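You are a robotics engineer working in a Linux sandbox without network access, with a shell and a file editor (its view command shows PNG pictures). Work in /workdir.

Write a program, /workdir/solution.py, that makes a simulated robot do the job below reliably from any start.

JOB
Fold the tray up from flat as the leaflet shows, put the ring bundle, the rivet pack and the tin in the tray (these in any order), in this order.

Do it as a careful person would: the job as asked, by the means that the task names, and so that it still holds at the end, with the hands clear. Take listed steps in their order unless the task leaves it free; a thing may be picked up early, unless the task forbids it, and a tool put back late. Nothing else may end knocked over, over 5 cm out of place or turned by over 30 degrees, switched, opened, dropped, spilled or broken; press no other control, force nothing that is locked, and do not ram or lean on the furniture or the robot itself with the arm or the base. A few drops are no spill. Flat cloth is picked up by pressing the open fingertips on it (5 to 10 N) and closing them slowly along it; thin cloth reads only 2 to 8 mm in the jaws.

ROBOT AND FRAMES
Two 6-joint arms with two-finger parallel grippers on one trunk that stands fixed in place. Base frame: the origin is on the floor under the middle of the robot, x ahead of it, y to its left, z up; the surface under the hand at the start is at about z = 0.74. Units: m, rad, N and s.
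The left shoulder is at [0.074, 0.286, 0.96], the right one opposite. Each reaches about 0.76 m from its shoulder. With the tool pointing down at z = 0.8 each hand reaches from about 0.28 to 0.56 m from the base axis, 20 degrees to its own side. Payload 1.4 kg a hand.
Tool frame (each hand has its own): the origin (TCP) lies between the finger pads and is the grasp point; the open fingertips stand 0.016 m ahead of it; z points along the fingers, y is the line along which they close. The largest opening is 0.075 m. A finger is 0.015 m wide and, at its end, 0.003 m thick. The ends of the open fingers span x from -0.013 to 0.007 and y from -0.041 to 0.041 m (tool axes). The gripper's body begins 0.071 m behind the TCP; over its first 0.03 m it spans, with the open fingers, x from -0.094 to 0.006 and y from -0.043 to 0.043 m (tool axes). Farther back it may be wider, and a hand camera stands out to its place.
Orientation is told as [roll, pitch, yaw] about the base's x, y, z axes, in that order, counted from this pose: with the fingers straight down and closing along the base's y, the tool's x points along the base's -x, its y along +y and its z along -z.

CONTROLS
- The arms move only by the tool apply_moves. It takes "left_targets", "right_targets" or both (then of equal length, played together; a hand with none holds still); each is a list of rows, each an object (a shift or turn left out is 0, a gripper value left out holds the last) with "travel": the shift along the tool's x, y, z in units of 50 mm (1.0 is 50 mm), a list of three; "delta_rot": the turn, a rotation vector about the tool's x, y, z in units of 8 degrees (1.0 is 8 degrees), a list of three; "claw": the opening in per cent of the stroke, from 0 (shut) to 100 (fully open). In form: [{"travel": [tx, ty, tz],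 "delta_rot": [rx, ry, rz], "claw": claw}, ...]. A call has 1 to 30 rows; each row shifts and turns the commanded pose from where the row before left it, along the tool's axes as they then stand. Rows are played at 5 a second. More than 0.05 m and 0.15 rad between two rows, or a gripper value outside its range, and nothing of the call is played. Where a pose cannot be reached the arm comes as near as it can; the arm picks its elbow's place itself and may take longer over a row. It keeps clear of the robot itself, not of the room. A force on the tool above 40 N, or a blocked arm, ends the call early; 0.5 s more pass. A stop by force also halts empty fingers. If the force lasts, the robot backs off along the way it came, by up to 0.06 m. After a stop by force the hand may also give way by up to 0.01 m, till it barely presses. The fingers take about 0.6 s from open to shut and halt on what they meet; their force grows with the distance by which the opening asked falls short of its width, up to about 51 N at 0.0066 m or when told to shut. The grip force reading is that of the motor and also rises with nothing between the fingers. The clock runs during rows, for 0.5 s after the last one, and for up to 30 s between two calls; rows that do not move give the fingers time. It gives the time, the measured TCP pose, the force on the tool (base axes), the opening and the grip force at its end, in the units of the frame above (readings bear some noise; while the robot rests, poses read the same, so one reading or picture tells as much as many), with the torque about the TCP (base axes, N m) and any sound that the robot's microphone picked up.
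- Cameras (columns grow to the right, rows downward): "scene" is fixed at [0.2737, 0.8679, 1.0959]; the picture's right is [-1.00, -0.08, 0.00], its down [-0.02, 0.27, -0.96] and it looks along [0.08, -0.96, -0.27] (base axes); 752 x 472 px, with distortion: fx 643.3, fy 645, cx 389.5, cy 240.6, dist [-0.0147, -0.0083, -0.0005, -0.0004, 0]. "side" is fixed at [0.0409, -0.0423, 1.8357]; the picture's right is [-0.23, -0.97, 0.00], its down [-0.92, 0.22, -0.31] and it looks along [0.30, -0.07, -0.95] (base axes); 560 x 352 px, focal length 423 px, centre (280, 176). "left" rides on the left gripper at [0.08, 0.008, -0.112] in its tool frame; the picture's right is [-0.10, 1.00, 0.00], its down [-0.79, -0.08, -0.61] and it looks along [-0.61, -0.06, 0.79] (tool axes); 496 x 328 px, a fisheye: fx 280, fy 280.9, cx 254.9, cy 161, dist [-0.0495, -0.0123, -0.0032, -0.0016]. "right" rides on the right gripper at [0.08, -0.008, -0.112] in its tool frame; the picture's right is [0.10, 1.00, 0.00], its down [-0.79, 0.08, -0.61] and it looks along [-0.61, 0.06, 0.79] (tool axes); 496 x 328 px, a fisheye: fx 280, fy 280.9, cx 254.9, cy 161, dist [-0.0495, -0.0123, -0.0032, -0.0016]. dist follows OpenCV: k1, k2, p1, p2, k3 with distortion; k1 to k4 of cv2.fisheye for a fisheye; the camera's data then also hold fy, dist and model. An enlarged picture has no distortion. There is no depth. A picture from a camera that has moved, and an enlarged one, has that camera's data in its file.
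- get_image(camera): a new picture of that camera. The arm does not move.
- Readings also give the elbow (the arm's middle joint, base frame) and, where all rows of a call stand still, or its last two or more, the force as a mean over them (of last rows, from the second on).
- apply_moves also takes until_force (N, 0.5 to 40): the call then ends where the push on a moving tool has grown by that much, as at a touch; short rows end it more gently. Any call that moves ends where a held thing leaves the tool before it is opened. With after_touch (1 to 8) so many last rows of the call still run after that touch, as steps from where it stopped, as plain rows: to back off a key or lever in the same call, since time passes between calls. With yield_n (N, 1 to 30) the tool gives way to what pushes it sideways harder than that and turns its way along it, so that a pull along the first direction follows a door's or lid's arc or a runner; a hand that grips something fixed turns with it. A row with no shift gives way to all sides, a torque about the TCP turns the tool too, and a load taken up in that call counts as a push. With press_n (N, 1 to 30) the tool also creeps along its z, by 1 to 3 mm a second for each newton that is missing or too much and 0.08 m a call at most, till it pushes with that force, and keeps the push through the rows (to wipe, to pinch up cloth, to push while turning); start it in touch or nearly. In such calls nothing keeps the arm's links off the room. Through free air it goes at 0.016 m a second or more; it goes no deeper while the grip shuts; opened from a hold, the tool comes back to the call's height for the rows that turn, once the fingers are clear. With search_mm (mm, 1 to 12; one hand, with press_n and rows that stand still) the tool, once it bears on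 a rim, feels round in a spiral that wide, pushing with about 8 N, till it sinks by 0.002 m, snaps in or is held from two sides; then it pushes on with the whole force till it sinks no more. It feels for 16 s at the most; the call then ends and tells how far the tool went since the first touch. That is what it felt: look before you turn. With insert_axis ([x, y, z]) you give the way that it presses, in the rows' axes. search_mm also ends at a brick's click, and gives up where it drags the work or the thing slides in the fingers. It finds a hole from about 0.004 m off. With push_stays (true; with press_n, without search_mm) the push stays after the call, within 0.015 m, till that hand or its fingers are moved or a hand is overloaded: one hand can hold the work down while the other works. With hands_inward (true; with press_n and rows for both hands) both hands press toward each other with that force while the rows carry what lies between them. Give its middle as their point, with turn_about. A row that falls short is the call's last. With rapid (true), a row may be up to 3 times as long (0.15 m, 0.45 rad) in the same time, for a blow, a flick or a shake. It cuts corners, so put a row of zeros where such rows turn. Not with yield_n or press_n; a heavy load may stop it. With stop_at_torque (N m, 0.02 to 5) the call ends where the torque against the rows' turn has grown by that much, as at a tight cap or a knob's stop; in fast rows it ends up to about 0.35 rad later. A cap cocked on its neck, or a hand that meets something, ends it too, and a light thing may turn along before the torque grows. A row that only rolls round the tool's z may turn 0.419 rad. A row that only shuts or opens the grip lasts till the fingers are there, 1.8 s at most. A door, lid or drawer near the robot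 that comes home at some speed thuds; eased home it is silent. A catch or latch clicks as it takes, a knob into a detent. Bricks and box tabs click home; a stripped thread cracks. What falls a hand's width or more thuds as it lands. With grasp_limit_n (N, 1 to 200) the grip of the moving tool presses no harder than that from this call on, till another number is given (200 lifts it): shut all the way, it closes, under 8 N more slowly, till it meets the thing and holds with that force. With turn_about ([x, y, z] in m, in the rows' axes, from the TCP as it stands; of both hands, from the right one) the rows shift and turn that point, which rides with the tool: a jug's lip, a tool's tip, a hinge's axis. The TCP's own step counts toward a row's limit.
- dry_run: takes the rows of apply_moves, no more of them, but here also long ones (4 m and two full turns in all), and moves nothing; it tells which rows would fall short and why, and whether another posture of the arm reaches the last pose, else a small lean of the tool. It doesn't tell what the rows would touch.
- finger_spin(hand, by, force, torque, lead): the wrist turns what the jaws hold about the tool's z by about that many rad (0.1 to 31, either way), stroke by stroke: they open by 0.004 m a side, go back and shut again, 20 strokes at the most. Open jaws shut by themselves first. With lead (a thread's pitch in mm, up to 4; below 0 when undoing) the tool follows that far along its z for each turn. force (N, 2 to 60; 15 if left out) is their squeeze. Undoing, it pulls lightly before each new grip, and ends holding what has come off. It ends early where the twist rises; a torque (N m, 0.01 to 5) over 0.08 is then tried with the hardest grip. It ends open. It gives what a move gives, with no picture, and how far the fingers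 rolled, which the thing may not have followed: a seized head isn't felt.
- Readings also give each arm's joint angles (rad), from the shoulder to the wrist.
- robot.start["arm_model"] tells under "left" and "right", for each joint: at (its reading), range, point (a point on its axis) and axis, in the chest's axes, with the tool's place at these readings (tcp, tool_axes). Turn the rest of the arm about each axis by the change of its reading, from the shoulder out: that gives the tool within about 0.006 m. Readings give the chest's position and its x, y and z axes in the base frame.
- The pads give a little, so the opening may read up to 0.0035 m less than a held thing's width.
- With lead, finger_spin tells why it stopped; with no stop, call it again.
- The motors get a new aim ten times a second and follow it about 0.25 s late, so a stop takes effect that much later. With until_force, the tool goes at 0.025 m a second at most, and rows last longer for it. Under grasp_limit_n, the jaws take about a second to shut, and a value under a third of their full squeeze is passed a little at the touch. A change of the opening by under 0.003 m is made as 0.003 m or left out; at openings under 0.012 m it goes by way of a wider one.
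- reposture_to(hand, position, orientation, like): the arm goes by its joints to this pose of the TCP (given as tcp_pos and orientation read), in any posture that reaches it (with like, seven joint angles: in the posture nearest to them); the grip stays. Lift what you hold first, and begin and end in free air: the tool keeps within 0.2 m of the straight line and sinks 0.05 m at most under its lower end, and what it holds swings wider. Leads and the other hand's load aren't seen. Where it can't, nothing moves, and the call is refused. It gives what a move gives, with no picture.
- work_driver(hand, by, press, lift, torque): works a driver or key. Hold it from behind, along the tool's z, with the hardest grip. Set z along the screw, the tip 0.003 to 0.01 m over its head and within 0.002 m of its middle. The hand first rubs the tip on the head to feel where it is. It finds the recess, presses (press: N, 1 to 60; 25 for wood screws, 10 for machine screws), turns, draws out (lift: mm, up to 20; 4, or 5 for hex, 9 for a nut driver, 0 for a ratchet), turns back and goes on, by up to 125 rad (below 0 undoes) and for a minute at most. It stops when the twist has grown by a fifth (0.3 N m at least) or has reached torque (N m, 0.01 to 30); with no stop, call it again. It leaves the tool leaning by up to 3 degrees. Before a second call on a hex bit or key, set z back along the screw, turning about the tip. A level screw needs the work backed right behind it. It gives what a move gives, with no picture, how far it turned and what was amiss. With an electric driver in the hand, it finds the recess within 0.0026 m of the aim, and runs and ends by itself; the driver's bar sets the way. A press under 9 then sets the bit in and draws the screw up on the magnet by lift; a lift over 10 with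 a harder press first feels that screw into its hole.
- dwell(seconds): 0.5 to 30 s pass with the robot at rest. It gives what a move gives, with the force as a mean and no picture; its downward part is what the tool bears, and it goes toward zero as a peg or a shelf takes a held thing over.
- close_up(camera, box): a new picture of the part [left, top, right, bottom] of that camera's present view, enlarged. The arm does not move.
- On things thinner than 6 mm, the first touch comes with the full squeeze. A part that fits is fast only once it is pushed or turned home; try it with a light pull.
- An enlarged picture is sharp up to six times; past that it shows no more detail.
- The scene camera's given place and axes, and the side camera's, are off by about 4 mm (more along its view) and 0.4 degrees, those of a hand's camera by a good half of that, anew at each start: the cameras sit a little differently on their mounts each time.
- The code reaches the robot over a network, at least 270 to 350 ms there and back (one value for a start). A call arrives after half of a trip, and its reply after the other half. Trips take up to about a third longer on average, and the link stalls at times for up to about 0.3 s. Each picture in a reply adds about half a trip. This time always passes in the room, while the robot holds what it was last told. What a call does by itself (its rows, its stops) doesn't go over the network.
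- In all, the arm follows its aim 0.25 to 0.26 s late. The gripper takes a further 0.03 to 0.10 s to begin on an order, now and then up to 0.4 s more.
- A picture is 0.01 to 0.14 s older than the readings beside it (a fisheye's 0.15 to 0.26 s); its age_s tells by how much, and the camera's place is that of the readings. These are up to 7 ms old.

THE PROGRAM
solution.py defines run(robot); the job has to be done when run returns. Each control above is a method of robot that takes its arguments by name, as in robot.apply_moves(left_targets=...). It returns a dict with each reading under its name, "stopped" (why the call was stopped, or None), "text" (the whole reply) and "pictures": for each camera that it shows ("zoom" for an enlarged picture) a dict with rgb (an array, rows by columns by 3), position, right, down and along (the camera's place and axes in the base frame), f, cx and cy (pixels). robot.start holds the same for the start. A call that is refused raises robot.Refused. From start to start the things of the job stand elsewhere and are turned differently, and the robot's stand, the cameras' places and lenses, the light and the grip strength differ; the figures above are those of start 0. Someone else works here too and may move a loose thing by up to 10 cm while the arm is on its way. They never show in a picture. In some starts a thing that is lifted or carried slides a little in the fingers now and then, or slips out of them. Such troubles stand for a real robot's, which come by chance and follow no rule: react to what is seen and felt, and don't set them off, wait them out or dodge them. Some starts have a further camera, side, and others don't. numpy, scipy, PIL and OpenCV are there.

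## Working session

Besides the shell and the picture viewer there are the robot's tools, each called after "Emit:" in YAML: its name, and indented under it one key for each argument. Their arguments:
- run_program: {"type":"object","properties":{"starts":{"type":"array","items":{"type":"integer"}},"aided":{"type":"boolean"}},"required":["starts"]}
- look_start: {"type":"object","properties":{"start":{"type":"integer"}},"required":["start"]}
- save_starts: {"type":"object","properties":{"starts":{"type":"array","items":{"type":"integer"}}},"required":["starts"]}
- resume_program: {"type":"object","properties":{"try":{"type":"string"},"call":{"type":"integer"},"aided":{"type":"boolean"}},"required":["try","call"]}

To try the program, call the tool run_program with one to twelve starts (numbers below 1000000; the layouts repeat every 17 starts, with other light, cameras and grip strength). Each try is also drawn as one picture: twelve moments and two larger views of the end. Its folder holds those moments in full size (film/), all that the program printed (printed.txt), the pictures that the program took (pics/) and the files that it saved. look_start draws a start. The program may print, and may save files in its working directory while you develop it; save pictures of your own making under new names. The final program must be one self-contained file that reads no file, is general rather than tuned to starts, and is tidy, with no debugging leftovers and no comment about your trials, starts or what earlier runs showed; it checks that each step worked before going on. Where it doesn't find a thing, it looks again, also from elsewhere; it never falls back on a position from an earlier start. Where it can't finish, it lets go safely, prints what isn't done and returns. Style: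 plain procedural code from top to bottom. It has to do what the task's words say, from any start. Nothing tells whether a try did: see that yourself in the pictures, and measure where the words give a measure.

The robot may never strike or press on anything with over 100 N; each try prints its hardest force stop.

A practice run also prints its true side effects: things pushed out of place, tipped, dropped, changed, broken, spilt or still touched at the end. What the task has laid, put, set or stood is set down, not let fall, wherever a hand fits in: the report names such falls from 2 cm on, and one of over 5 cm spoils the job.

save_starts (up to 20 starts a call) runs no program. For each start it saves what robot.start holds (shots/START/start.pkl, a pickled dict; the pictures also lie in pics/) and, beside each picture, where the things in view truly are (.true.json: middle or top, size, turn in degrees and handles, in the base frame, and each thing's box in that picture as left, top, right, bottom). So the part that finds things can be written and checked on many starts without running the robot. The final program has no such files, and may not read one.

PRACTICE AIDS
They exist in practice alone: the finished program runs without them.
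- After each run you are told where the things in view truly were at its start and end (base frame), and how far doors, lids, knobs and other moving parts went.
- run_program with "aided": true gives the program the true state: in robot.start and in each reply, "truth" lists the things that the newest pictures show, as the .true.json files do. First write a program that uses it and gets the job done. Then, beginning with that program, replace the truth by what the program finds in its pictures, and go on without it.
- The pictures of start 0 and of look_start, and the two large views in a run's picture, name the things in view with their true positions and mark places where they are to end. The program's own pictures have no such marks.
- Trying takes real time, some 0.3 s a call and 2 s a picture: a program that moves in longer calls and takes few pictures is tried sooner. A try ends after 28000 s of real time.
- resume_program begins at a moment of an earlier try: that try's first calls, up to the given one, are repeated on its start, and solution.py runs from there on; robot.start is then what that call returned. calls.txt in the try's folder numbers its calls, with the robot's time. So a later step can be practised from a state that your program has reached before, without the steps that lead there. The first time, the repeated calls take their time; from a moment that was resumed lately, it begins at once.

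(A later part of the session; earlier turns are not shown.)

View /workdir/runs/002_start0/pics/001_zoom.png

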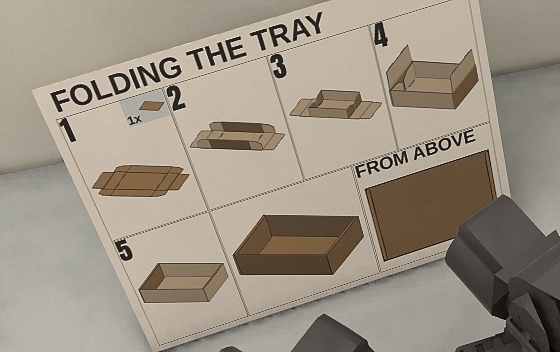

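View /workdir/runs/002_start0/pics/002_zoom.png

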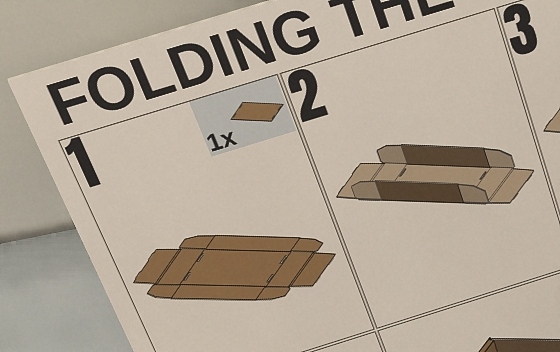

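View /workdir/runs/002_start0/pics/003_zoom.png

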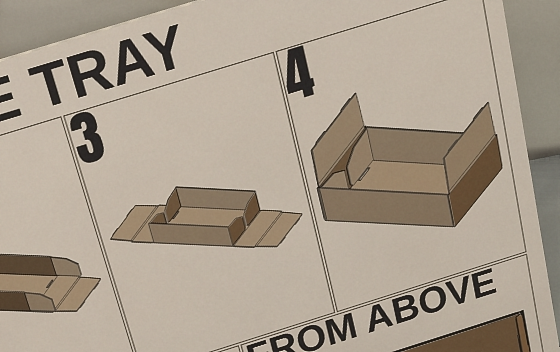

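View /workdir/runs/002_start0/pics/004_zoom.png

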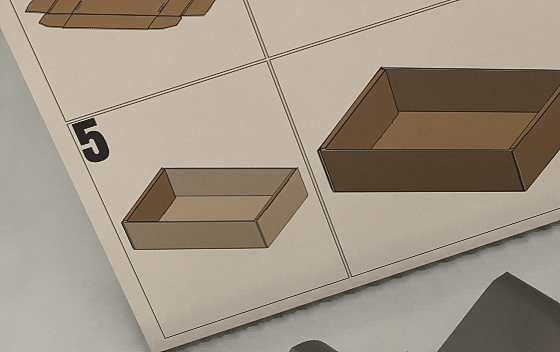

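View /workdir/runs/002_start0/film.png

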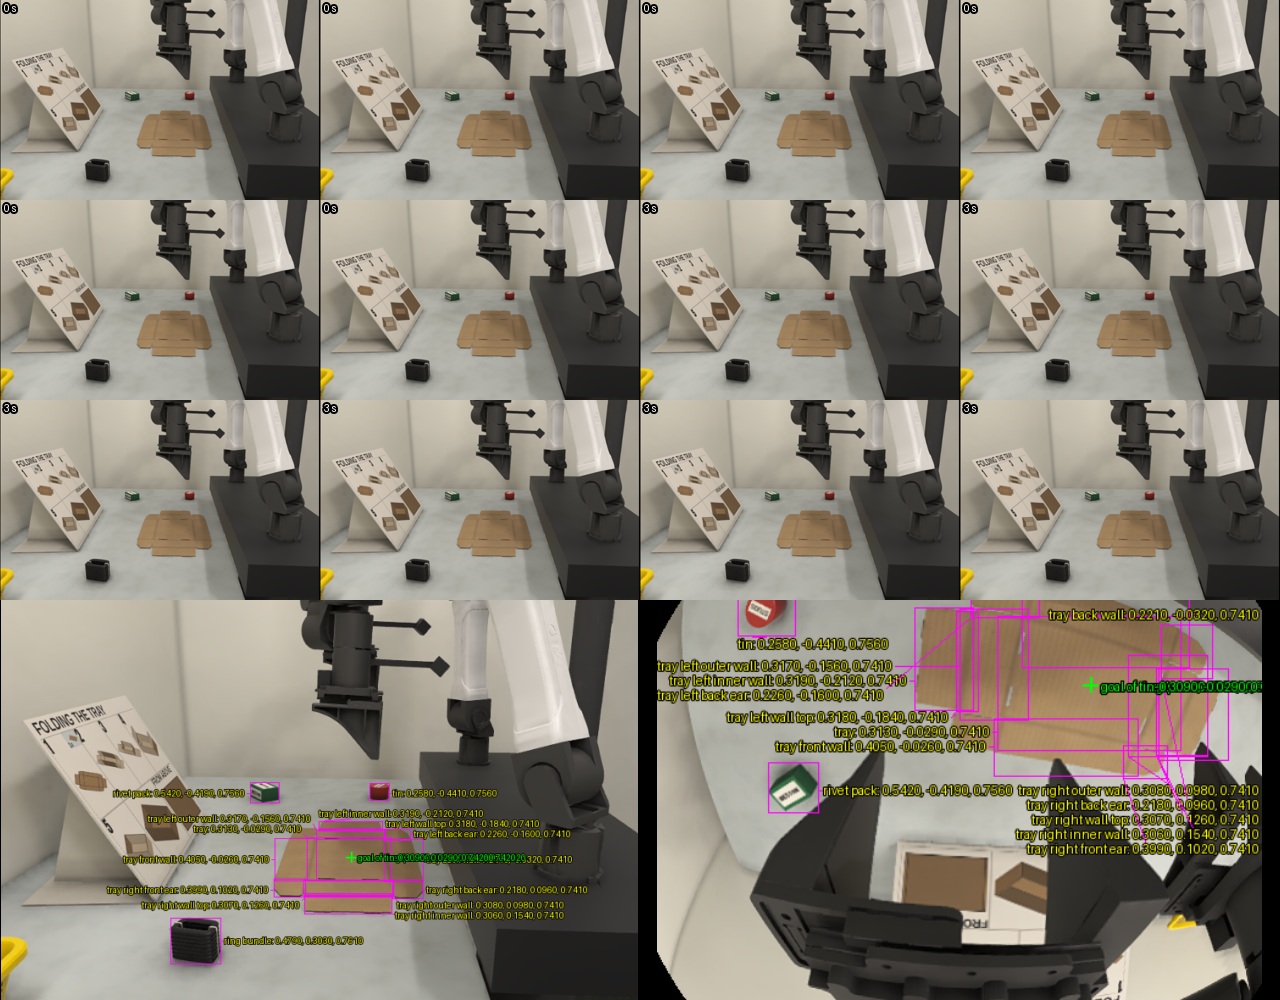

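```bash
cd /workdir; cat > survey.py <<'EOF'
import pickle, json, numpy as np, cv2, glob
ims=[];sides=[]
for s in range(17):
    d=pickle.load(open(f'shots/{s}/start.pkl','rb'))
    th={}
    for f in glob.glob(f'shots/{s}/pics/*.true.json'):
        for t in json.load(open(f))['things']: th[t['name']]=t
    print('---',s, list(d['pictures']), d['left_tcp_pos'], d['right_tcp_pos'], d['chest position'], d['chest axes'][0])
    p=d['pictures']['scene']; print('  scene',p['position'],p['along'],p['f'],p['rgb'].shape)
    if 'side' in d['pictures']:
        p=d['pictures']['side']; print('  side',p['position'],p['along'],p['f'],p['rgb'].shape)
    for n,t in th.items():
        if 'moves' not in t: print('  ',n,t.get('centre',t.get('top')),t['size'],t['yaw'])
    ims.append(cv2.resize(d['pictures']['scene']['rgb'],(500,314),interpolation=cv2.INTER_AREA))
while len(ims)<18: ims.append(np.zeros_like(ims[0]))
for k in range(2):
    g=np.vstack([np.hstack(ims[9*k+3*i:9*k+3*i+3]) for i in range(3)])
    cv2.imwrite(f'pics/scenes{k}.png',g[...,::-1])
EOF
python3 survey.py
```

```text
--- 0 ['scene', 'right', 'left', 'side'] [0.271, 0.0363, 0.9528] [0.2782, -0.1849, 1.0161] [0.0, 0.0003, 0.9601] [1.0, -0.0002, 0.0]
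  scene [0.2737 0.8679 1.0959] [ 0.0772 -0.9586 -0.274 ] 643.3 (472, 752, 3)
  side [ 0.0409 -0.0423  1.8357] [ 0.3007 -0.0724 -0.951 ] 422.7 (352, 560, 3)
   tray [0.313, -0.029, 0.741] [0.201, 0.132, 0.002] 92.0
   ring bundle [0.479, 0.303, 0.761] [0.054, 0.035, 0.042] 171.0
   tray inside [0.309, -0.029, 0.742] [0.162, 0.106] 92.0
   rivet pack [0.542, -0.419, 0.756] [0.07, 0.045, 0.032] 128.0
   tin [0.258, -0.441, 0.756] [0.049, 0.049, 0.032] -117.0
--- 1 ['scene', 'right', 'left', 'side'] [0.2927, 0.1596, 0.9762] [0.2592, -0.084, 1.0067] [-0.0001, -0.0001, 0.9601] [1.0, -0.0002, 0.0]
  scene [0.029  0.7891 1.0556] [ 0.4699 -0.8523 -0.2298] 643.3 (472, 752, 3)
  side [ 0.5121 -0.5031  1.5717] [-0.1339  0.5775 -0.8053] 311.4 (352, 560, 3)
   tray [0.395, 0.091, 0.741] [0.201, 0.132, 0.002] 118.0
   ring bundle [0.419, 0.379, 0.761] [0.054, 0.035, 0.042] 173.0
   tray inside [0.392, 0.089, 0.742] [0.162, 0.106] 118.0
   rivet pack [0.382, -0.312, 0.756] [0.07, 0.045, 0.032] -29.0
   tin [0.522, -0.186, 0.756] [0.049, 0.049, 0.032] 120.0
--- 2 ['scene', 'right', 'left', 'side'] [0.2602, 0.0823, 0.9872] [0.306, -0.1327, 0.9522] [-0.0001, -0.0, 0.9601] [1.0, -0.0002, 0.0]
  scene [0.1495 0.7546 1.1273] [ 0.3593 -0.8787 -0.3143] 643.3 (472, 752, 3)
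  side [-0.0874  0.9637  2.0711] [ 0.3495 -0.59   -0.7279] 483.6 (352, 560, 3)
   tray [0.419, 0.021, 0.741] [0.201, 0.132, 0.002] -122.0
   ring bundle [0.502, 0.291, 0.761] [0.054, 0.035, 0.042] -29.0
   tray inside [0.422, 0.019, 0.742] [0.162, 0.106] -122.0
   rivet pack [0.312, -0.336, 0.756] [0.07, 0.045, 0.032] -124.0
   tin [0.56, -0.231, 0.756] [0.049, 0.049, 0.032] -125.0
--- 3 ['scene', 'right', 'left', 'side'] [0.2733, 0.0264, 0.9531] [0.3032, -0.2521, 0.9523] [0.0, 0.0, 0.9598] [1.0, -0.0002, 0.0]
  scene [0.2591 0.7202 1.2377] [ 0.1756 -0.8652 -0.4697] 643.3 (472, 752, 3)
  side [0.7375 0.7813 1.7023] [-0.2657 -0.6469 -0.7147] 483.6 (352, 560, 3)
   tray [0.405, -0.076, 0.741] [0.201, 0.132, 0.002] -113.0
   ring bundle [0.51, 0.224, 0.761] [0.054, 0.035, 0.042] -107.0
   tray inside [0.409, -0.078, 0.742] [0.162, 0.106] -113.0
   rivet pack [0.505, -0.351, 0.756] [0.07, 0.045, 0.032] -175.0
   tin [0.333, -0.338, 0.756] [0.049, 0.049, 0.032] 6.0
--- 4 ['scene', 'right', 'left', 'side'] [0.2639, 0.0717, 0.9734] [0.3119, -0.2418, 0.9523] [0.0, -0.0001, 0.96] [1.0, -0.0002, 0.0]
  scene [0.0132 0.0061 1.4814] [ 0.3992  0.0409 -0.916 ] 329.1 (472, 752, 3)
  side [0.6972 0.4974 1.3857] [-0.4298 -0.6317 -0.6451] 411.6 (352, 560, 3)
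   tray [0.308, -0.041, 0.741] [0.201, 0.132, 0.002] -42.0
   ring bundle [0.453, 0.22, 0.761] [0.054, 0.035, 0.042] 24.0
   tray inside [0.311, -0.038, 0.742] [0.162, 0.106] -42.0
   rivet pack [0.262, -0.243, 0.756] [0.07, 0.045, 0.032] -176.0
   tin [0.445, -0.281, 0.756] [0.049, 0.049, 0.032] -51.0
--- 5 ['scene', 'right', 'left', 'side'] [0.2589, 0.0844, 0.9993] [0.3073, -0.246, 0.951] [-0.0002, 0.0, 0.9599] [1.0, -0.0002, 0.0]
  scene [0.0591 0.7548 1.0533] [ 0.4424 -0.8682 -0.2247] 643.3 (472, 752, 3)
  side [0.667  0.4984 1.466 ] [-0.3609 -0.5371 -0.7624] 432.1 (352, 560, 3)
   tray [0.311, 0.003, 0.741] [0.201, 0.132, 0.002] -117.0
   ring bundle [0.533, 0.25, 0.761] [0.054, 0.035, 0.042] -6.0
   tray inside [0.315, 0.001, 0.742] [0.162, 0.106] -117.0
   rivet pack [0.279, -0.281, 0.756] [0.07, 0.045, 0.032] -117.0
   tin [0.37, -0.338, 0.756] [0.049, 0.049, 0.032] -13.0
--- 6 ['scene', 'right', 'left', 'side'] [0.3437, 0.2402, 0.9513] [0.3165, -0.1031, 0.9515] [-0.0, -0.0, 0.96] [1.0, 0.0, 0.0]
  scene [0.2017 0.8629 1.2829] [ 0.2074 -0.8232 -0.5285] 643.3 (472, 752, 3)
  side [-0.1034  1.3577  1.8128] [ 0.2949 -0.773  -0.5617] 483.6 (352, 560, 3)
   tray [0.487, 0.17, 0.741] [0.201, 0.132, 0.002] -127.0
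   ring bundle [0.364, 0.379, 0.761] [0.054, 0.035, 0.042] 74.0
   tray inside [0.49, 0.168, 0.742] [0.162, 0.106] -127.0
   rivet pack [0.402, -0.166, 0.756] [0.07, 0.045, 0.032] -155.0
   tin [0.365, -0.28, 0.756] [0.049, 0.049, 0.032] 141.0
--- 7 ['scene', 'right', 'left', 'side'] [0.3446, 0.1929, 0.952] [0.3175, -0.1011, 0.9797] [-0.0001, 0.0001, 0.9598] [1.0, 0.0, 0.0]
  scene [-0.1399  0.6724  1.2754] [ 0.5138 -0.7159 -0.4728] 643.3 (472, 752, 3)
  side [-0.3589  1.0553  1.9784] [ 0.4184 -0.6179 -0.6657] 483.6 (352, 560, 3)
   tray [0.434, 0.055, 0.741] [0.201, 0.132, 0.002] -114.0
   ring bundle [0.291, 0.31, 0.761] [0.054, 0.035, 0.042] 84.0
   tray inside [0.438, 0.053, 0.742] [0.162, 0.106] -114.0
   rivet pack [0.551, -0.197, 0.756] [0.07, 0.045, 0.032] -143.0
   tin [0.341, -0.244, 0.756] [0.049, 0.049, 0.032] -54.0
--- 8 ['scene', 'right', 'left', 'side'] [0.3096, 0.1263, 0.9523] [0.3514, -0.1787, 0.9515] [0.0, -0.0, 0.96] [1.0, -0.0002, 0.0]
  scene [0.5372 0.8959 1.1167] [-0.0883 -0.9505 -0.298 ] 643.3 (472, 752, 3)
  side [ 0.8652 -0.4413  1.6095] [-0.3889  0.4779 -0.7876] 342.1 (352, 560, 3)
   tray [0.48, -0.013, 0.741] [0.201, 0.132, 0.002] 110.0
   ring bundle [0.528, 0.342, 0.761] [0.054, 0.035, 0.042] 106.0
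   tray inside [0.476, -0.014, 0.742] [0.162, 0.106] 110.0
   rivet pack [0.379, -0.35, 0.756] [0.07, 0.045, 0.032] -60.0
   tin [0.631, -0.267, 0.756] [0.049, 0.049, 0.032] 141.0
--- 9 ['scene', 'right', 'left', 'side'] [0.3464, 0.1871, 0.9517] [0.2566, -0.0942, 1.0148] [-0.0, -0.0001, 0.96] [1.0, -0.0002, 0.0]
  scene [0.1411 0.8335 1.0477] [ 0.166  -0.9643 -0.2065] 636.7 (472, 752, 3)
  side [0.7206 0.5594 1.4045] [-0.4281 -0.639  -0.6391] 416.1 (352, 560, 3)
   tray [0.387, 0.049, 0.741] [0.201, 0.132, 0.002] -114.0
   ring bundle [0.23, 0.241, 0.761] [0.054, 0.035, 0.042] 176.0
   tray inside [0.391, 0.048, 0.742] [0.162, 0.106] -114.0
   rivet pack [0.498, -0.154, 0.756] [0.07, 0.045, 0.032] -112.0
   tin [0.339, -0.24, 0.756] [0.049, 0.049, 0.032] 1.0
--- 10 ['scene', 'right', 'left', 'side'] [0.2828, 0.1774, 1.0078] [0.269, -0.0469, 0.9515] [-0.0, -0.0001, 0.9599] [1.0, -0.0002, 0.0]
  scene [-0.0145  1.3431  1.148 ] [ 0.2855 -0.935  -0.2105] 643.3 (472, 752, 3)
  side [-0.1877  0.7658  1.3735] [ 0.6271 -0.5985 -0.4985] 483.6 (352, 560, 3)
   tray [0.42, 0.131, 0.741] [0.201, 0.132, 0.002] 117.0
   ring bundle [0.539, 0.491, 0.761] [0.054, 0.035, 0.042] -161.0
   tray inside [0.416, 0.129, 0.742] [0.162, 0.106] 117.0
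   rivet pack [0.412, -0.174, 0.756] [0.07, 0.045, 0.032] 124.0
   tin [0.261, -0.232, 0.756] [0.049, 0.049, 0.032] 53.0
--- 11 ['scene', 'right', 'left', 'side'] [0.3202, 0.0942, 0.9526] [0.289, -0.1663, 1.0062] [0.0, -0.0001, 0.9601] [1.0, -0.0002, 0.0]
  scene [0.0895 0.6971 1.2633] [ 0.3412 -0.7986 -0.4958] 626.6 (472, 752, 3)
  side [0.7365 0.5299 1.4469] [-0.3648 -0.5831 -0.7259] 412.0 (352, 560, 3)
   tray [0.363, 0.011, 0.741] [0.201, 0.132, 0.002] -79.0
   ring bundle [0.554, 0.272, 0.761] [0.054, 0.035, 0.042] 127.0
   tray inside [0.367, 0.011, 0.742] [0.162, 0.106] -79.0
   rivet pack [0.51, -0.345, 0.756] [0.07, 0.045, 0.032] -109.0
   tin [0.318, -0.252, 0.756] [0.049, 0.049, 0.032] 106.0
--- 12 ['scene', 'right', 'left', 'side'] [0.3308, 0.2152, 0.952] [0.3592, -0.4753, 0.9494] [-0.0001, 0.0001, 0.96] [1.0, -0.0002, 0.0]
  scene [0.1999 0.9346 1.161 ] [ 0.2715 -0.8779 -0.3944] 643.3 (472, 752, 3)
  side [-0.0691  0.9336  1.7495] [ 0.4006 -0.6062 -0.687 ] 483.6 (352, 560, 3)
   tray [0.388, 0.101, 0.741] [0.201, 0.132, 0.002] 20.0
   ring bundle [0.4, 0.445, 0.761] [0.054, 0.035, 0.042] 48.0
   tray inside [0.386, 0.105, 0.742] [0.162, 0.106] 20.0
   rivet pack [0.457, -0.263, 0.756] [0.07, 0.045, 0.032] 93.0
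   tin [0.531, -0.059, 0.756] [0.049, 0.049, 0.032] -35.0
--- 13 ['scene', 'right', 'left', 'side'] [0.3025, 0.1391, 1.0032] [0.2504, -0.1045, 1.0108] [-0.0001, -0.0, 0.96] [1.0, -0.0002, 0.0]
  scene [-0.0779  1.1776  1.0964] [ 0.4026 -0.8966 -0.1846] 643.3 (472, 752, 3)
  side [0.2133 0.671  1.532 ] [ 0.1866 -0.6251 -0.7579] 428.1 (352, 560, 3)
   tray [0.44, 0.003, 0.741] [0.201, 0.132, 0.002] -91.0
   ring bundle [0.335, 0.347, 0.761] [0.054, 0.035, 0.042] -79.0
   tray inside [0.444, 0.003, 0.742] [0.162, 0.106] -91.0
   rivet pack [0.609, -0.258, 0.756] [0.07, 0.045, 0.032] -86.0
   tin [0.34, -0.293, 0.756] [0.049, 0.049, 0.032] 132.0
--- 14 ['scene', 'right', 'left', 'side'] [0.3479, 0.1849, 0.9517] [0.2605, -0.0797, 0.9838] [0.0, 0.0, 0.9601] [1.0, -0.0002, 0.0]
  scene [0.3608 0.9225 1.2606] [-0.0047 -0.8807 -0.4737] 624.2 (472, 752, 3)
  side [0.1097 1.3529 1.9402] [ 0.162  -0.7309 -0.6629] 483.6 (352, 560, 3)
   tray [0.437, 0.049, 0.741] [0.201, 0.132, 0.002] 78.0
   ring bundle [0.339, 0.39, 0.761] [0.054, 0.035, 0.042] 65.0
   tray inside [0.433, 0.05, 0.742] [0.162, 0.106] 78.0
   rivet pack [0.618, -0.022, 0.756] [0.07, 0.045, 0.032] 107.0
   tin [0.303, -0.169, 0.756] [0.049, 0.049, 0.032] -164.0
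--- 15 ['scene', 'right', 'left', 'side'] [0.2722, 0.0284, 0.9526] [0.2801, -0.2788, 1.0277] [0.0001, -0.0001, 0.96] [1.0, -0.0002, 0.0]
  scene [0.5397 0.7215 1.2642] [-0.3322 -0.8047 -0.4921] 620.7 (472, 752, 3)
  side [ 0.1678 -0.101   1.7759] [ 0.1196  0.1599 -0.9799] 397.1 (352, 560, 3)
   tray [0.317, -0.12, 0.741] [0.201, 0.132, 0.002] -62.0
   ring bundle [0.272, 0.271, 0.761] [0.054, 0.035, 0.042] 23.0
   tray inside [0.32, -0.118, 0.742] [0.162, 0.106] -62.0
   rivet pack [0.502, -0.309, 0.756] [0.07, 0.045, 0.032] -29.0
   tin [0.305, -0.348, 0.756] [0.049, 0.049, 0.032] -127.0
--- 16 ['scene', 'right', 'left', 'side'] [0.2865, 0.1728, 1.0199] [0.2927, -0.4137, 0.9891] [0.0001, 0.0001, 0.96] [1.0, -0.0002, 0.0]
  scene [-0.2248  0.9562  1.3626] [ 0.5448 -0.7241 -0.4229] 643.3 (472, 752, 3)
  side [0.8222 0.5637 1.5208] [-0.4266 -0.5137 -0.7444] 397.3 (352, 560, 3)
   tray [0.442, 0.181, 0.741] [0.201, 0.132, 0.002] 88.0
   ring bundle [0.541, 0.39, 0.761] [0.054, 0.035, 0.042] -111.0
   tray inside [0.438, 0.181, 0.742] [0.162, 0.106] 88.0
   rivet pack [0.568, -0.151, 0.756] [0.07, 0.045, 0.032] -174.0
   tin [0.478, -0.117, 0.756] [0.049, 0.049, 0.032] 174.0
```

View /workdir/pics/scenes0.png

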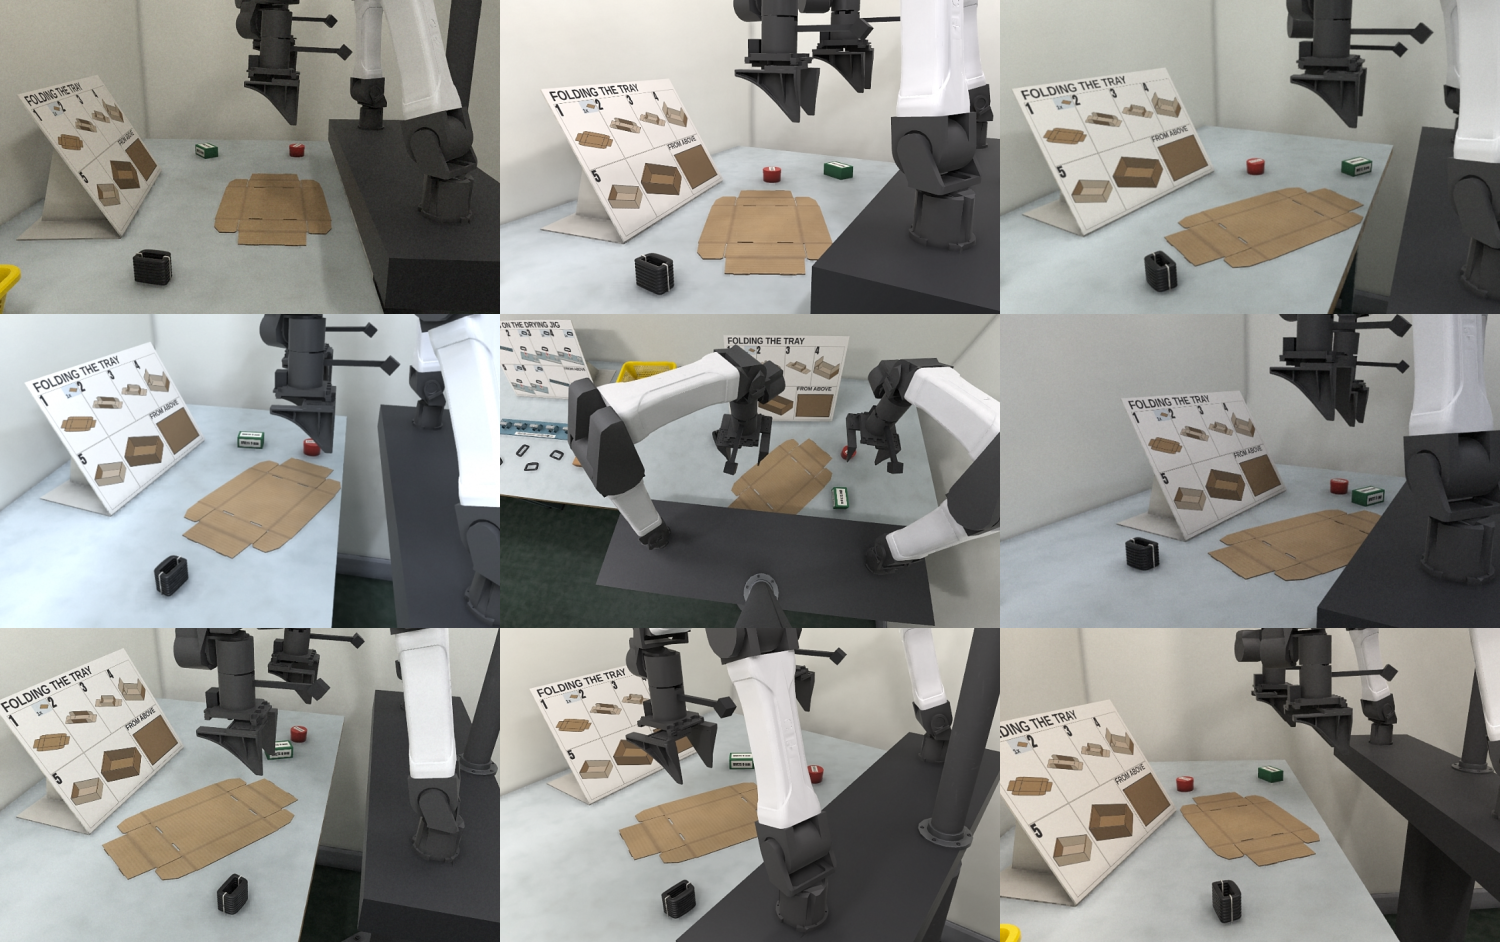

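View /workdir/pics/scenes1.png

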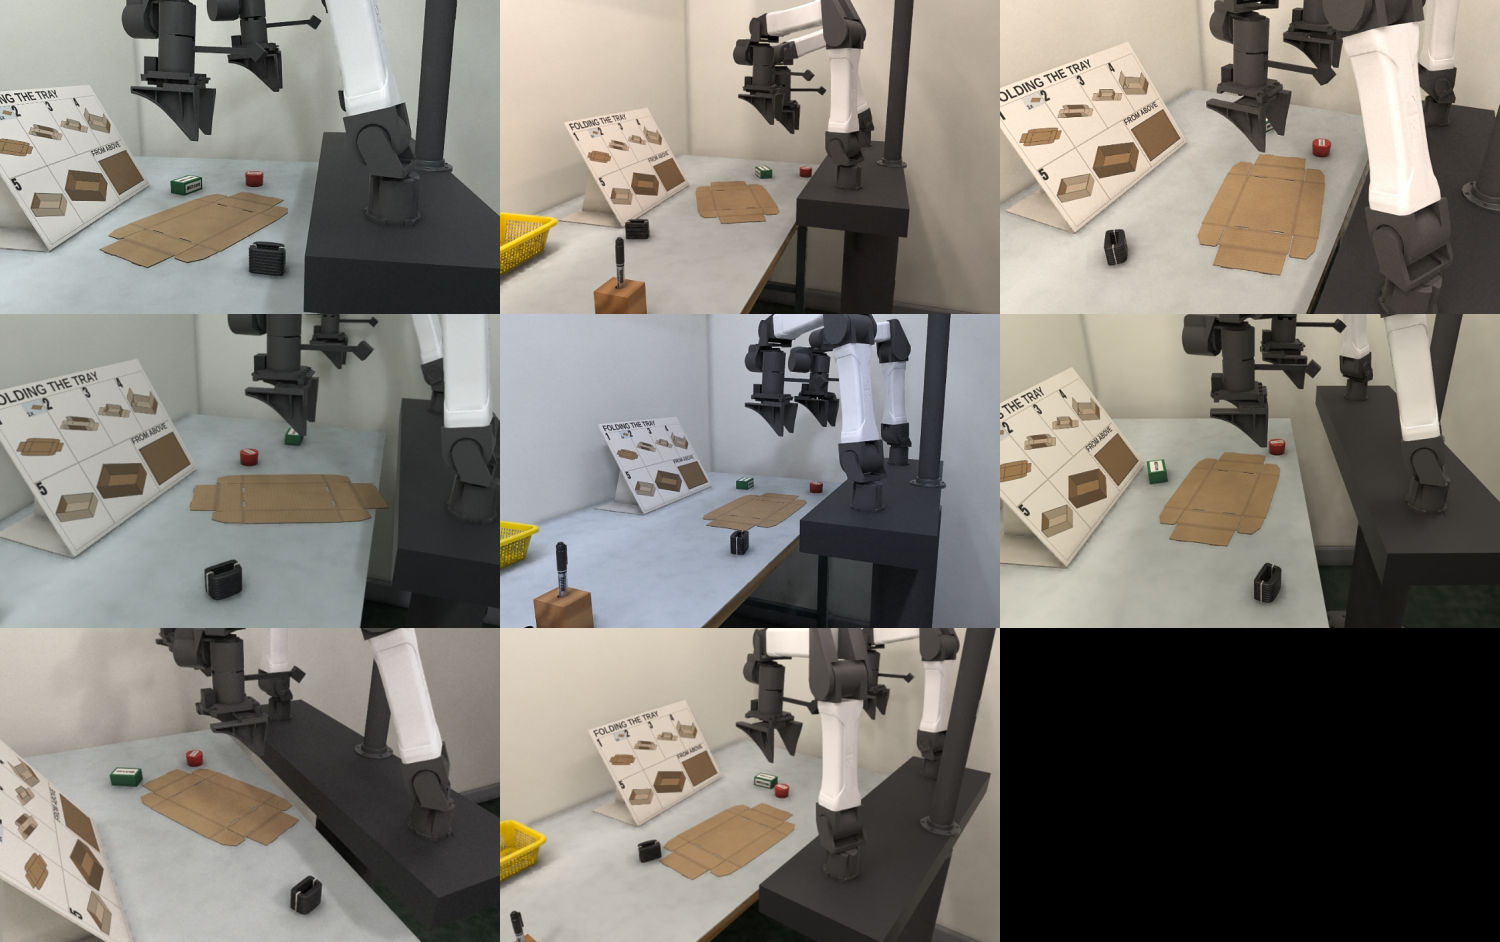

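```bash
cd /workdir; cat > solution.py <<'EOF'
import numpy as np, time, os, sys
def run(robot):
    print(os.getcwd(), sys.version, [m for m in dir(robot) if not m.startswith('_')])
    def show(tag, r):
        print(tag, r['clock'], r['stopped'], 'L', r.get('left_tcp_pos'), r.get('left_orientation'), r.get('left_force'), 'R', r.get('right_tcp_pos'), r.get('right_orientation'), r.get('right_force'), list(r['pictures']))
    t=time.time()
    r = robot.apply_moves(left_targets=[{'travel':[0,0,0]}]*2)
    print(r['text']); print(list(r)); show('still', r); print('real', time.time()-t)
    for i in range(3):
        r = robot.apply_moves(left_targets=[{'travel':[0,0,0]}]*2); show('still', r)
    r = robot.apply_moves(left_targets=[{'travel':[-0.6,0,0]}]*4, right_targets=[{'travel':[0,-0.6,0]}]*4); show('x+.12', r)
    for i in range(2):
        r = robot.apply_moves(left_targets=[{'travel':[0,0,0]}]*2); show('still', r)
    r = robot.apply_moves(left_targets=[{'travel':[0,-0.3,0]}]*4); show('y-.06', r)
    r = robot.get_image(camera='left'); print(r['text'], list(r), {k:v for k,v in r['pictures']['left'].items() if k!='rgb'})
    r = robot.close_up(camera='left', box=[100,0,400,200]); print(r['text'], {k:v for k,v in r['pictures']['zoom'].items() if k!='rgb'})
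    r = robot.close_up(camera='left', box=[80,60,220,160]); print(r['text'], {k:v for k,v in r['pictures']['zoom'].items() if k!='rgb'})
    r = robot.close_up(camera='scene', box=[310,250,510,375]); print(r['text'], {k:v for k,v in r['pictures']['zoom'].items() if k!='rgb'})
    r = robot.close_up(camera='scene', box=[350,310,475,380]); 
    r = robot.close_up(camera='scene', box=[220,70,420,200]); 
    r = robot.dry_run(left_targets=[{'travel':[0,0,4]},{'travel':[-8,0,0]}]); print(r['text'], list(r))
    print('real', time.time()-t)
EOF
```

```text
(no output)
```

Emit:
run_program:
  starts: [0]

```text
start 0: the program ran to its end; ended at 14 s after 15 calls; force stops 0; side effects: none; picture: runs/003_start0/film.png
truly, at the start (base frame, m): tray middle [0.313, -0.029, 0.741], turned 92.0 degrees; ring bundle middle [0.479, 0.303, 0.761], turned 171.0 degrees; tray inside top [0.309, -0.029, 0.742], turned 92.0 degrees; rivet pack middle [0.542, -0.419, 0.756], turned 128.0 degrees; tin middle [0.258, -0.441, 0.756], turned -117.0 degrees; tray right outer wall middle [0.308, 0.098, 0.741], turned to 0.0 degrees (shut 90.0, open 0.0); tray right back ear middle [0.218, 0.096, 0.741], turned to 0.0 degrees (shut 90.0, open 0.0); tray back wall middle [0.221, -0.032, 0.741], turned to 0.0 degrees (shut 90.0, open 0.0); tray right wall top middle [0.307, 0.126, 0.741], turned to 0.0 degrees (shut 90.0, open 0.0); tray right inner wall middle [0.306, 0.154, 0.741], turned to 0.0 degrees (shut 90.0, open 0.0); tray right front ear middle [0.399, 0.102, 0.741], turned to 0.0 degrees (shut 90.0, open 0.0); tray front wall middle [0.405, -0.026, 0.741], turned to 0.0 degrees (shut 90.0, open 0.0); tray left wall top middle [0.318, -0.184, 0.741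], turned to 0.0 degrees (shut 90.0, open 0.0); tray left outer wall middle [0.317, -0.156, 0.741], turned to 0.0 degrees (shut 90.0, open 0.0); tray left inner wall middle [0.319, -0.212, 0.741], turned to 0.0 degrees (shut 90.0, open 0.0); tray left back ear middle [0.226, -0.16, 0.741], turned to 0.0 degrees (shut 90.0, open 0.0)
truly, at the end (base frame, m): tray middle [0.313, -0.029, 0.741], turned 92.0 degrees; ring bundle middle [0.479, 0.303, 0.761], turned 171.0 degrees; tray inside top [0.309, -0.029, 0.742], turned 92.0 degrees; rivet pack middle [0.542, -0.419, 0.756], turned 128.0 degrees; tin middle [0.258, -0.441, 0.756], turned -117.0 degrees; tray front wall middle [0.405, -0.026, 0.741], turned to 0.0 degrees (shut 90.0, open 0.0); tray right front ear middle [0.399, 0.102, 0.741], turned to 0.0 degrees (shut 90.0, open 0.0); tray right outer wall middle [0.308, 0.098, 0.741], turned to 0.0 degrees (shut 90.0, open 0.0); tray right wall top middle [0.307, 0.126, 0.741], turned to 0.0 degrees (shut 90.0, open 0.0); tray right inner wall middle [0.306, 0.154, 0.741], turned to 0.0 degrees (shut 90.0, open 0.0); tray back wall middle [0.221, -0.032, 0.741], turned to 0.0 degrees (shut 90.0, open 0.0); tray left front ear middle [0.407, -0.153, 0.741], turned to 0.0 degrees (shut 90.0, open 0.0); tray right back ear middle [0.218, 0.096, 0.741], turned to 0.0 degrees (shut 90.0, open 0.0); tray left outer wall middle [0.317, -0.156, 0.741], turned to 0.0 degrees (shut 90.0, open 0.0); tray left inner wall middle [0.319, -0.212, 0.741], turned to 0.0 degrees (shut 90.0, open 0.0); tray left wall top middle [0.318, -0.184, 0.741], turned to 0.0 degrees (shut 90.0, open 0.0)
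truly, parts that move: tray right outer wall turns from 90 (shut) to 0 (open) degrees: 0 at the start, 0 to 0 on the way, 0 at the end; tray right back ear turns from 90 (shut) to 0 (open) degrees: 0 at the start, 0 to 0 on the way, 0 at the end; tray back wall turns from 90 (shut) to 0 (open) degrees: 0 at the start, 0 to 0 on the way, 0 at the end; tray right wall top turns from 90 (shut) to 0 (open) degrees: 0 at the start, 0 to 0 on the way, 0 at the end; tray right inner wall turns from 90 (shut) to 0 (open) degrees: 0 at the start, 0 to 0 on the way, 0 at the end; tray right front ear turns from 90 (shut) to 0 (open) degrees: 0 at the start, 0 to 0 on the way, 0 at the end; tray front wall turns from 90 (shut) to 0 (open) degrees: 0 at the start, 0 to 0 on the way, 0 at the end; tray left wall top turns from 90 (shut) to 0 (open) degrees: 0 at the start, 0 to 0 on the way, 0 at the end
 -0.005, -0.002] [-0.8, 0.0, 0.3] R [0.2782, -0.1849, 1.0161] [-0.001, 0.002, -0.004] [0.3, -1.1, 0.7] []
still 3.6 None L [0.2709, 0.0363, 0.9528] [0.0, -0.005, -0.002] [-0.7, -0.1, 0.5] R [0.2782, -0.1849, 1.0161] [-0.001, 0.002, -0.004] [-0.2, -0.3, 0.1] []
still 4.9 None L [0.2709, 0.0363, 0.9528] [0.0, -0.005, -0.002] [0.4, 0.8, 0.0] R [0.2782, -0.1849, 1.0161] [-0.001, 0.002, -0.004] [0.1, 0.5, -0.7] []
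x+.12 6.5 None L [0.3907, 0.0366, 0.9543] [0.0, -0.007, -0.002] [-9.0, 5.7, -3.4] R [0.2768, -0.3083, 1.0142] [-0.009, 0.004, -0.007] [0.8, 0.5, 0.5] []
still 7.8 None L [0.391, 0.0363, 0.9545] [0.0, -0.009, 0.0] [-3.3, 1.7, -0.3] R [0.2767, -0.3082, 1.0142] [-0.009, 0.004, -0.007] [1.5, 0.5, 0.8] []
still 9.0 None L [0.391, 0.0363, 0.9545] [0.0, -0.009, 0.0] [-3.3, 1.9, -1.0] R [0.2767, -0.3082, 1.0142] [-0.009, 0.004, -0.007] [0.9, 0.9, 0.8] []
y-.06 10.3 None L [0.392, 0.0302, 0.9522] [-0.002, -0.012, -0.002] [8.4, -5.5, 3.2] R [0.2767, -0.3082, 1.0142] [-0.009, 0.004, -0.007] [0.5, 0.8, 1.3] []
taken ['stopped', 'text', 'taken', 'pictures'] {'position': array([0.3113, 0.0374, 1.0631]), 'right': array([ 9.92e-02,  9.95e-01, -2.00e-04]), 'down': array([ 0.7806, -0.0778,  0.6201]), 'along': array([ 0.617 , -0.0617, -0.7845]), 'f': 280.0, 'cx': 254.9, 'cy': 161.0, 'fy': 280.9, 'dist': array([-0.0495, -0.0123, -0.0032, -0.0016]), 'model': 'fisheye', 'age_s': 0.207}
1.22 times; it has an f, cx and cy of its own {'position': array([0.3113, 0.0374, 1.0631]), 'right': array([ 9.93e-02,  9.95e-01, -1.00e-04]), 'down': array([ 0.7807, -0.0778,  0.6199]), 'along': array([ 0.6169, -0.0617, -0.7846]), 'f': 340.7, 'cx': 259.0, 'cy': 354.8, 'age_s': 0.207}
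2.63 times; it has an f, cx and cy of its own {'position': array([0.3113, 0.0374, 1.0631]), 'right': array([ 9.93e-02,  9.95e-01, -1.00e-04]), 'down': array([ 0.7808, -0.0779,  0.6199]), 'along': array([ 0.6168, -0.0617, -0.7846]), 'f': 737.2, 'cx': 588.2, 'cy': 418.4, 'age_s': 0.204}
3.75 times; it has an f, cx and cy of its own {'position': array([0.2737, 0.8679, 1.0959]), 'right': array([-0.9968, -0.0803,  0.    ]), 'down': array([-0.022 ,  0.2731, -0.9617]), 'along': array([ 0.0772, -0.9586, -0.274 ]), 'f': 2415.0, 'cx': 298.6, 'cy': -33.9, 'age_s': 0.132}
left hand would fall short: row 2 (row 2: the arm can't take that pose from this posture; short by 0.31 m and 0.0 rad; no clear posture reaches the last pose from here) ['stopped', 'text', 'left hand would fall short', 'pictures']
real 28.750650882720947
```

```bash
cd /workdir; head -40 runs/003_start0/printed.txt | cut -c1-400; cat runs/003_start0/calls.txt; ls runs/003_start0/pics | grep png
```

```text
/workdir/runs/003_start0 3.13.15 (main, Aug  5 2026, 12:25:43) [GCC 15.3.0] ['Refused', 'start']
clock: 1.1
left_tcp_pos: [0.2709, 0.0363, 0.9528]
left_orientation: [0.0, -0.005, -0.002]
left_force: [0.1, 0.4, -0.5]
left_mean force: [-0.06, 0.04, 0.01]
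left_ft_torque: [-0.01, 0.03, -0.04]
left_grip_width: 0.075
left_grasp_force: 0.1
left_joint angles: [0.803, 0.365, 0.0, 1.499, 1.272, 1.574, 0.801]
left_elbow: [0.1391, 0.2178, 1.207]
right_tcp_pos: [0.2782, -0.1849, 1.0161]
right_orientation: [-0.001, 0.002, -0.004]
right_force: [0.1, -1.0, -0.2]
right_mean force: [-0.05, -0.19, -0.02]
right_ft_torque: [-0.03, 0.01, 0.06]
right_grip_width: 0.075
right_grasp_force: 0.1
right_joint angles: [0.412, 0.063, 0.0, 1.618, 1.463, 1.569, 0.415]
right_elbow: [0.0939, -0.285, 1.2229]
left joints allow a turn about the tool's z of: [2.967, -1.222]
chest position: [0.0, 0.0003, 0.9601]
chest axes: [[1.0, 0.0, 0.0], [0.0, 1.0, 0.0], [0.0, 0.0, 1.0]]
['stopped', 'text', 'clock', 'left_tcp_pos', 'left_orientation', 'left_force', 'left_mean force', 'left_ft_torque', 'left_grip_width', 'left_grasp_force', 'left_joint angles', 'left_elbow', 'right_tcp_pos', 'right_orientation', 'right_force', 'right_mean force', 'right_ft_torque', 'right_grip_width', 'right_grasp_force', 'right_joint angles', 'right_elbow', "left joints allow a turn about the tool
still 1.1 None L [0.2709, 0.0363, 0.9528] [0.0, -0.005, -0.002] [0.1, 0.4, -0.5] R [0.2782, -0.1849, 1.0161] [-0.001, 0.002, -0.004] [0.1, -1.0, -0.2] []
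real 1.4270296096801758
still 2.4 None L [0.2709, 0.0363, 0.9528] [0.0, -0.005, -0.002] [-0.8, 0.0, 0.3] R [0.2782, -0.1849, 1.0161] [-0.001, 0.002, -0.004] [0.3, -1.1, 0.7] []
still 3.6 None L [0.2709, 0.0363, 0.9528] [0.0, -0.005, -0.002] [-0.7, -0.1, 0.5] R [0.2782, -0.1849, 1.0161] [-0.001, 0.002, -0.004] [-0.2, -0.3, 0.1] []
still 4.9 None L [0.2709, 0.0363, 0.9528] [0.0, -0.005, -0.002] [0.4, 0.8, 0.0] R [0.2782, -0.1849, 1.0161] [-0.001, 0.002, -0.004] [0.1, 0.5, -0.7] []
x+.12 6.5 None L [0.3907, 0.0366, 0.9543] [0.0, -0.007, -0.002] [-9.0, 5.7, -3.4] R [0.2768, -0.3083, 1.0142] [-0.009, 0.004, -0.007] [0.8, 0.5, 0.5] []
still 7.8 None L [0.391, 0.0363, 0.9545] [0.0, -0.009, 0.0] [-3.3, 1.7, -0.3] R [0.2767, -0.3082, 1.0142] [-0.009, 0.004, -0.007] [1.5, 0.5, 0.8] []
still 9.0 None L [0.391, 0.0363, 0.9545] [0.0, -0.009, 0.0] [-3.3, 1.9, -1.0] R [0.2767, -0.3082, 1.0142] [-0.009, 0.004, -0.007] [0.9, 0.9, 0.8] []
y-.06 10.3 None L [0.392, 0.0302, 0.9522] [-0.002, -0.012, -0.002] [8.4, -5.5, 3.2] R [0.2767, -0.3082, 1.0142] [-0.009, 0.004, -0.007] [0.5, 0.8, 1.3] []
taken ['stopped', 'text', 'taken', 'pictures'] {'position': array([0.3113, 0.0374, 1.0631]), 'right': array([ 9.92e-02,  9.95e-01, -2.00e-04]), 'down': array([ 0.7806, -0.0778,  0.6201]), 'along': array([ 0.617 , -0.0617, -0.7845]), 'f': 280.0, 'cx': 254.9, 'cy': 161.0, 'fy': 280.9, 'dist': array([-0.0495, -0.0123, -0.0032, -0.0016]), 'model': 'fisheye', 'age_s': 0.207}
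1.22 times; it has an f, cx and cy of its own {'position': array([0.3113, 0.0374, 1.0631]), 'right': array([ 9.93e-02,  9.95e-01, -1.00e-04]), 'down': array([ 0.7807, -0.0778,  0.6199]), 'along': array([ 0.6169, -0.0617, -0.7846]), 'f': 340.7, 'cx': 259.0, 'cy': 354.8, 'age_s': 0.207}
2.63 times; it has an f, cx and cy of its own {'position': array([0.3113, 0.0374, 1.0631]), 'right': array([ 9.93e-02,  9.95e-01, -1.00e-04]), 'down': array([ 0.7808, -0.0779,  0.6199]), 'along': array([ 0.6168, -0.0617, -0.7846]), 'f': 737.2, 'cx': 588.2, 'cy': 418.4, 'age_s': 0.204}
3.75 times; it has an f, cx and cy of its own {'position': array([0.2737, 0.8679, 1.0959]), 'right': array([-0.9968, -0.0803,  0.    ]), 'down': array([-0.022 ,  0.2731, -0.9617]), 'along': array([ 0.0772, -0.9586, -0.274 ]), 'f': 2415.0, 'cx': 298.6, 'cy': -33.9, 'age_s': 0.132}
left hand would fall short: row 2 (row 2: the arm can't take that pose from this posture; short by 0.31 m and 0.0 rad; no clear posture reaches the last pose from here) ['stopped', 'text', 'left hand would fall short', 'pictures']
real 28.750650882720947
1 1.1 s apply_moves
2 2.4 s apply_moves
3 3.6 s apply_moves
4 4.9 s apply_moves
5 6.5 s apply_moves
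6 7.8 s apply_moves
7 9.0 s apply_moves
8 10.3 s apply_moves
9 10.7 s get_image
10 11.2 s close_up
11 11.7 s close_up
12 12.2 s close_up
13 12.7 s close_up
14 13.2 s close_up
15 13.8 s dry_run
000_left.png
000_right.png
000_scene.png
000_side.png
010_left.png
011_zoom.png
012_zoom.png
014_zoom.png
015_zoom.png
016_zoom.png
```

```bash
cd /workdir; cat > mont.py <<'EOF'
import sys, cv2, numpy as np
def mont(files, out, cols=2, w=752):
    ims=[]
    for f in files:
        im=cv2.imread(f) if isinstance(f,str) else f
        h=int(round(w*472/752)); s=min(w/im.shape[1],h/im.shape[0])
        im=cv2.resize(im,None,fx=s,fy=s,interpolation=cv2.INTER_AREA if s<1 else cv2.INTER_CUBIC)
        c=np.zeros((h,w,3),np.uint8); c[:im.shape[0],:im.shape[1]]=im[:h,:w]
        if isinstance(f,str): cv2.putText(c,f.split('/')[-1][:-4],(4,14),0,0.45,(0,255,255),1)
        ims.append(c)
    while len(ims)%cols: ims.append(np.zeros_like(ims[0]))
    cv2.imwrite(out,np.vstack([np.hstack(ims[i:i+cols]) for i in range(0,len(ims),cols)]))
if __name__=='__main__':
    mont(sys.argv[4:],sys.argv[1],int(sys.argv[2]),int(sys.argv[3]))
EOF
python3 mont.py pics/m.png 2 752 runs/003_start0/pics/01*.png
```

```text
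(no output)
```

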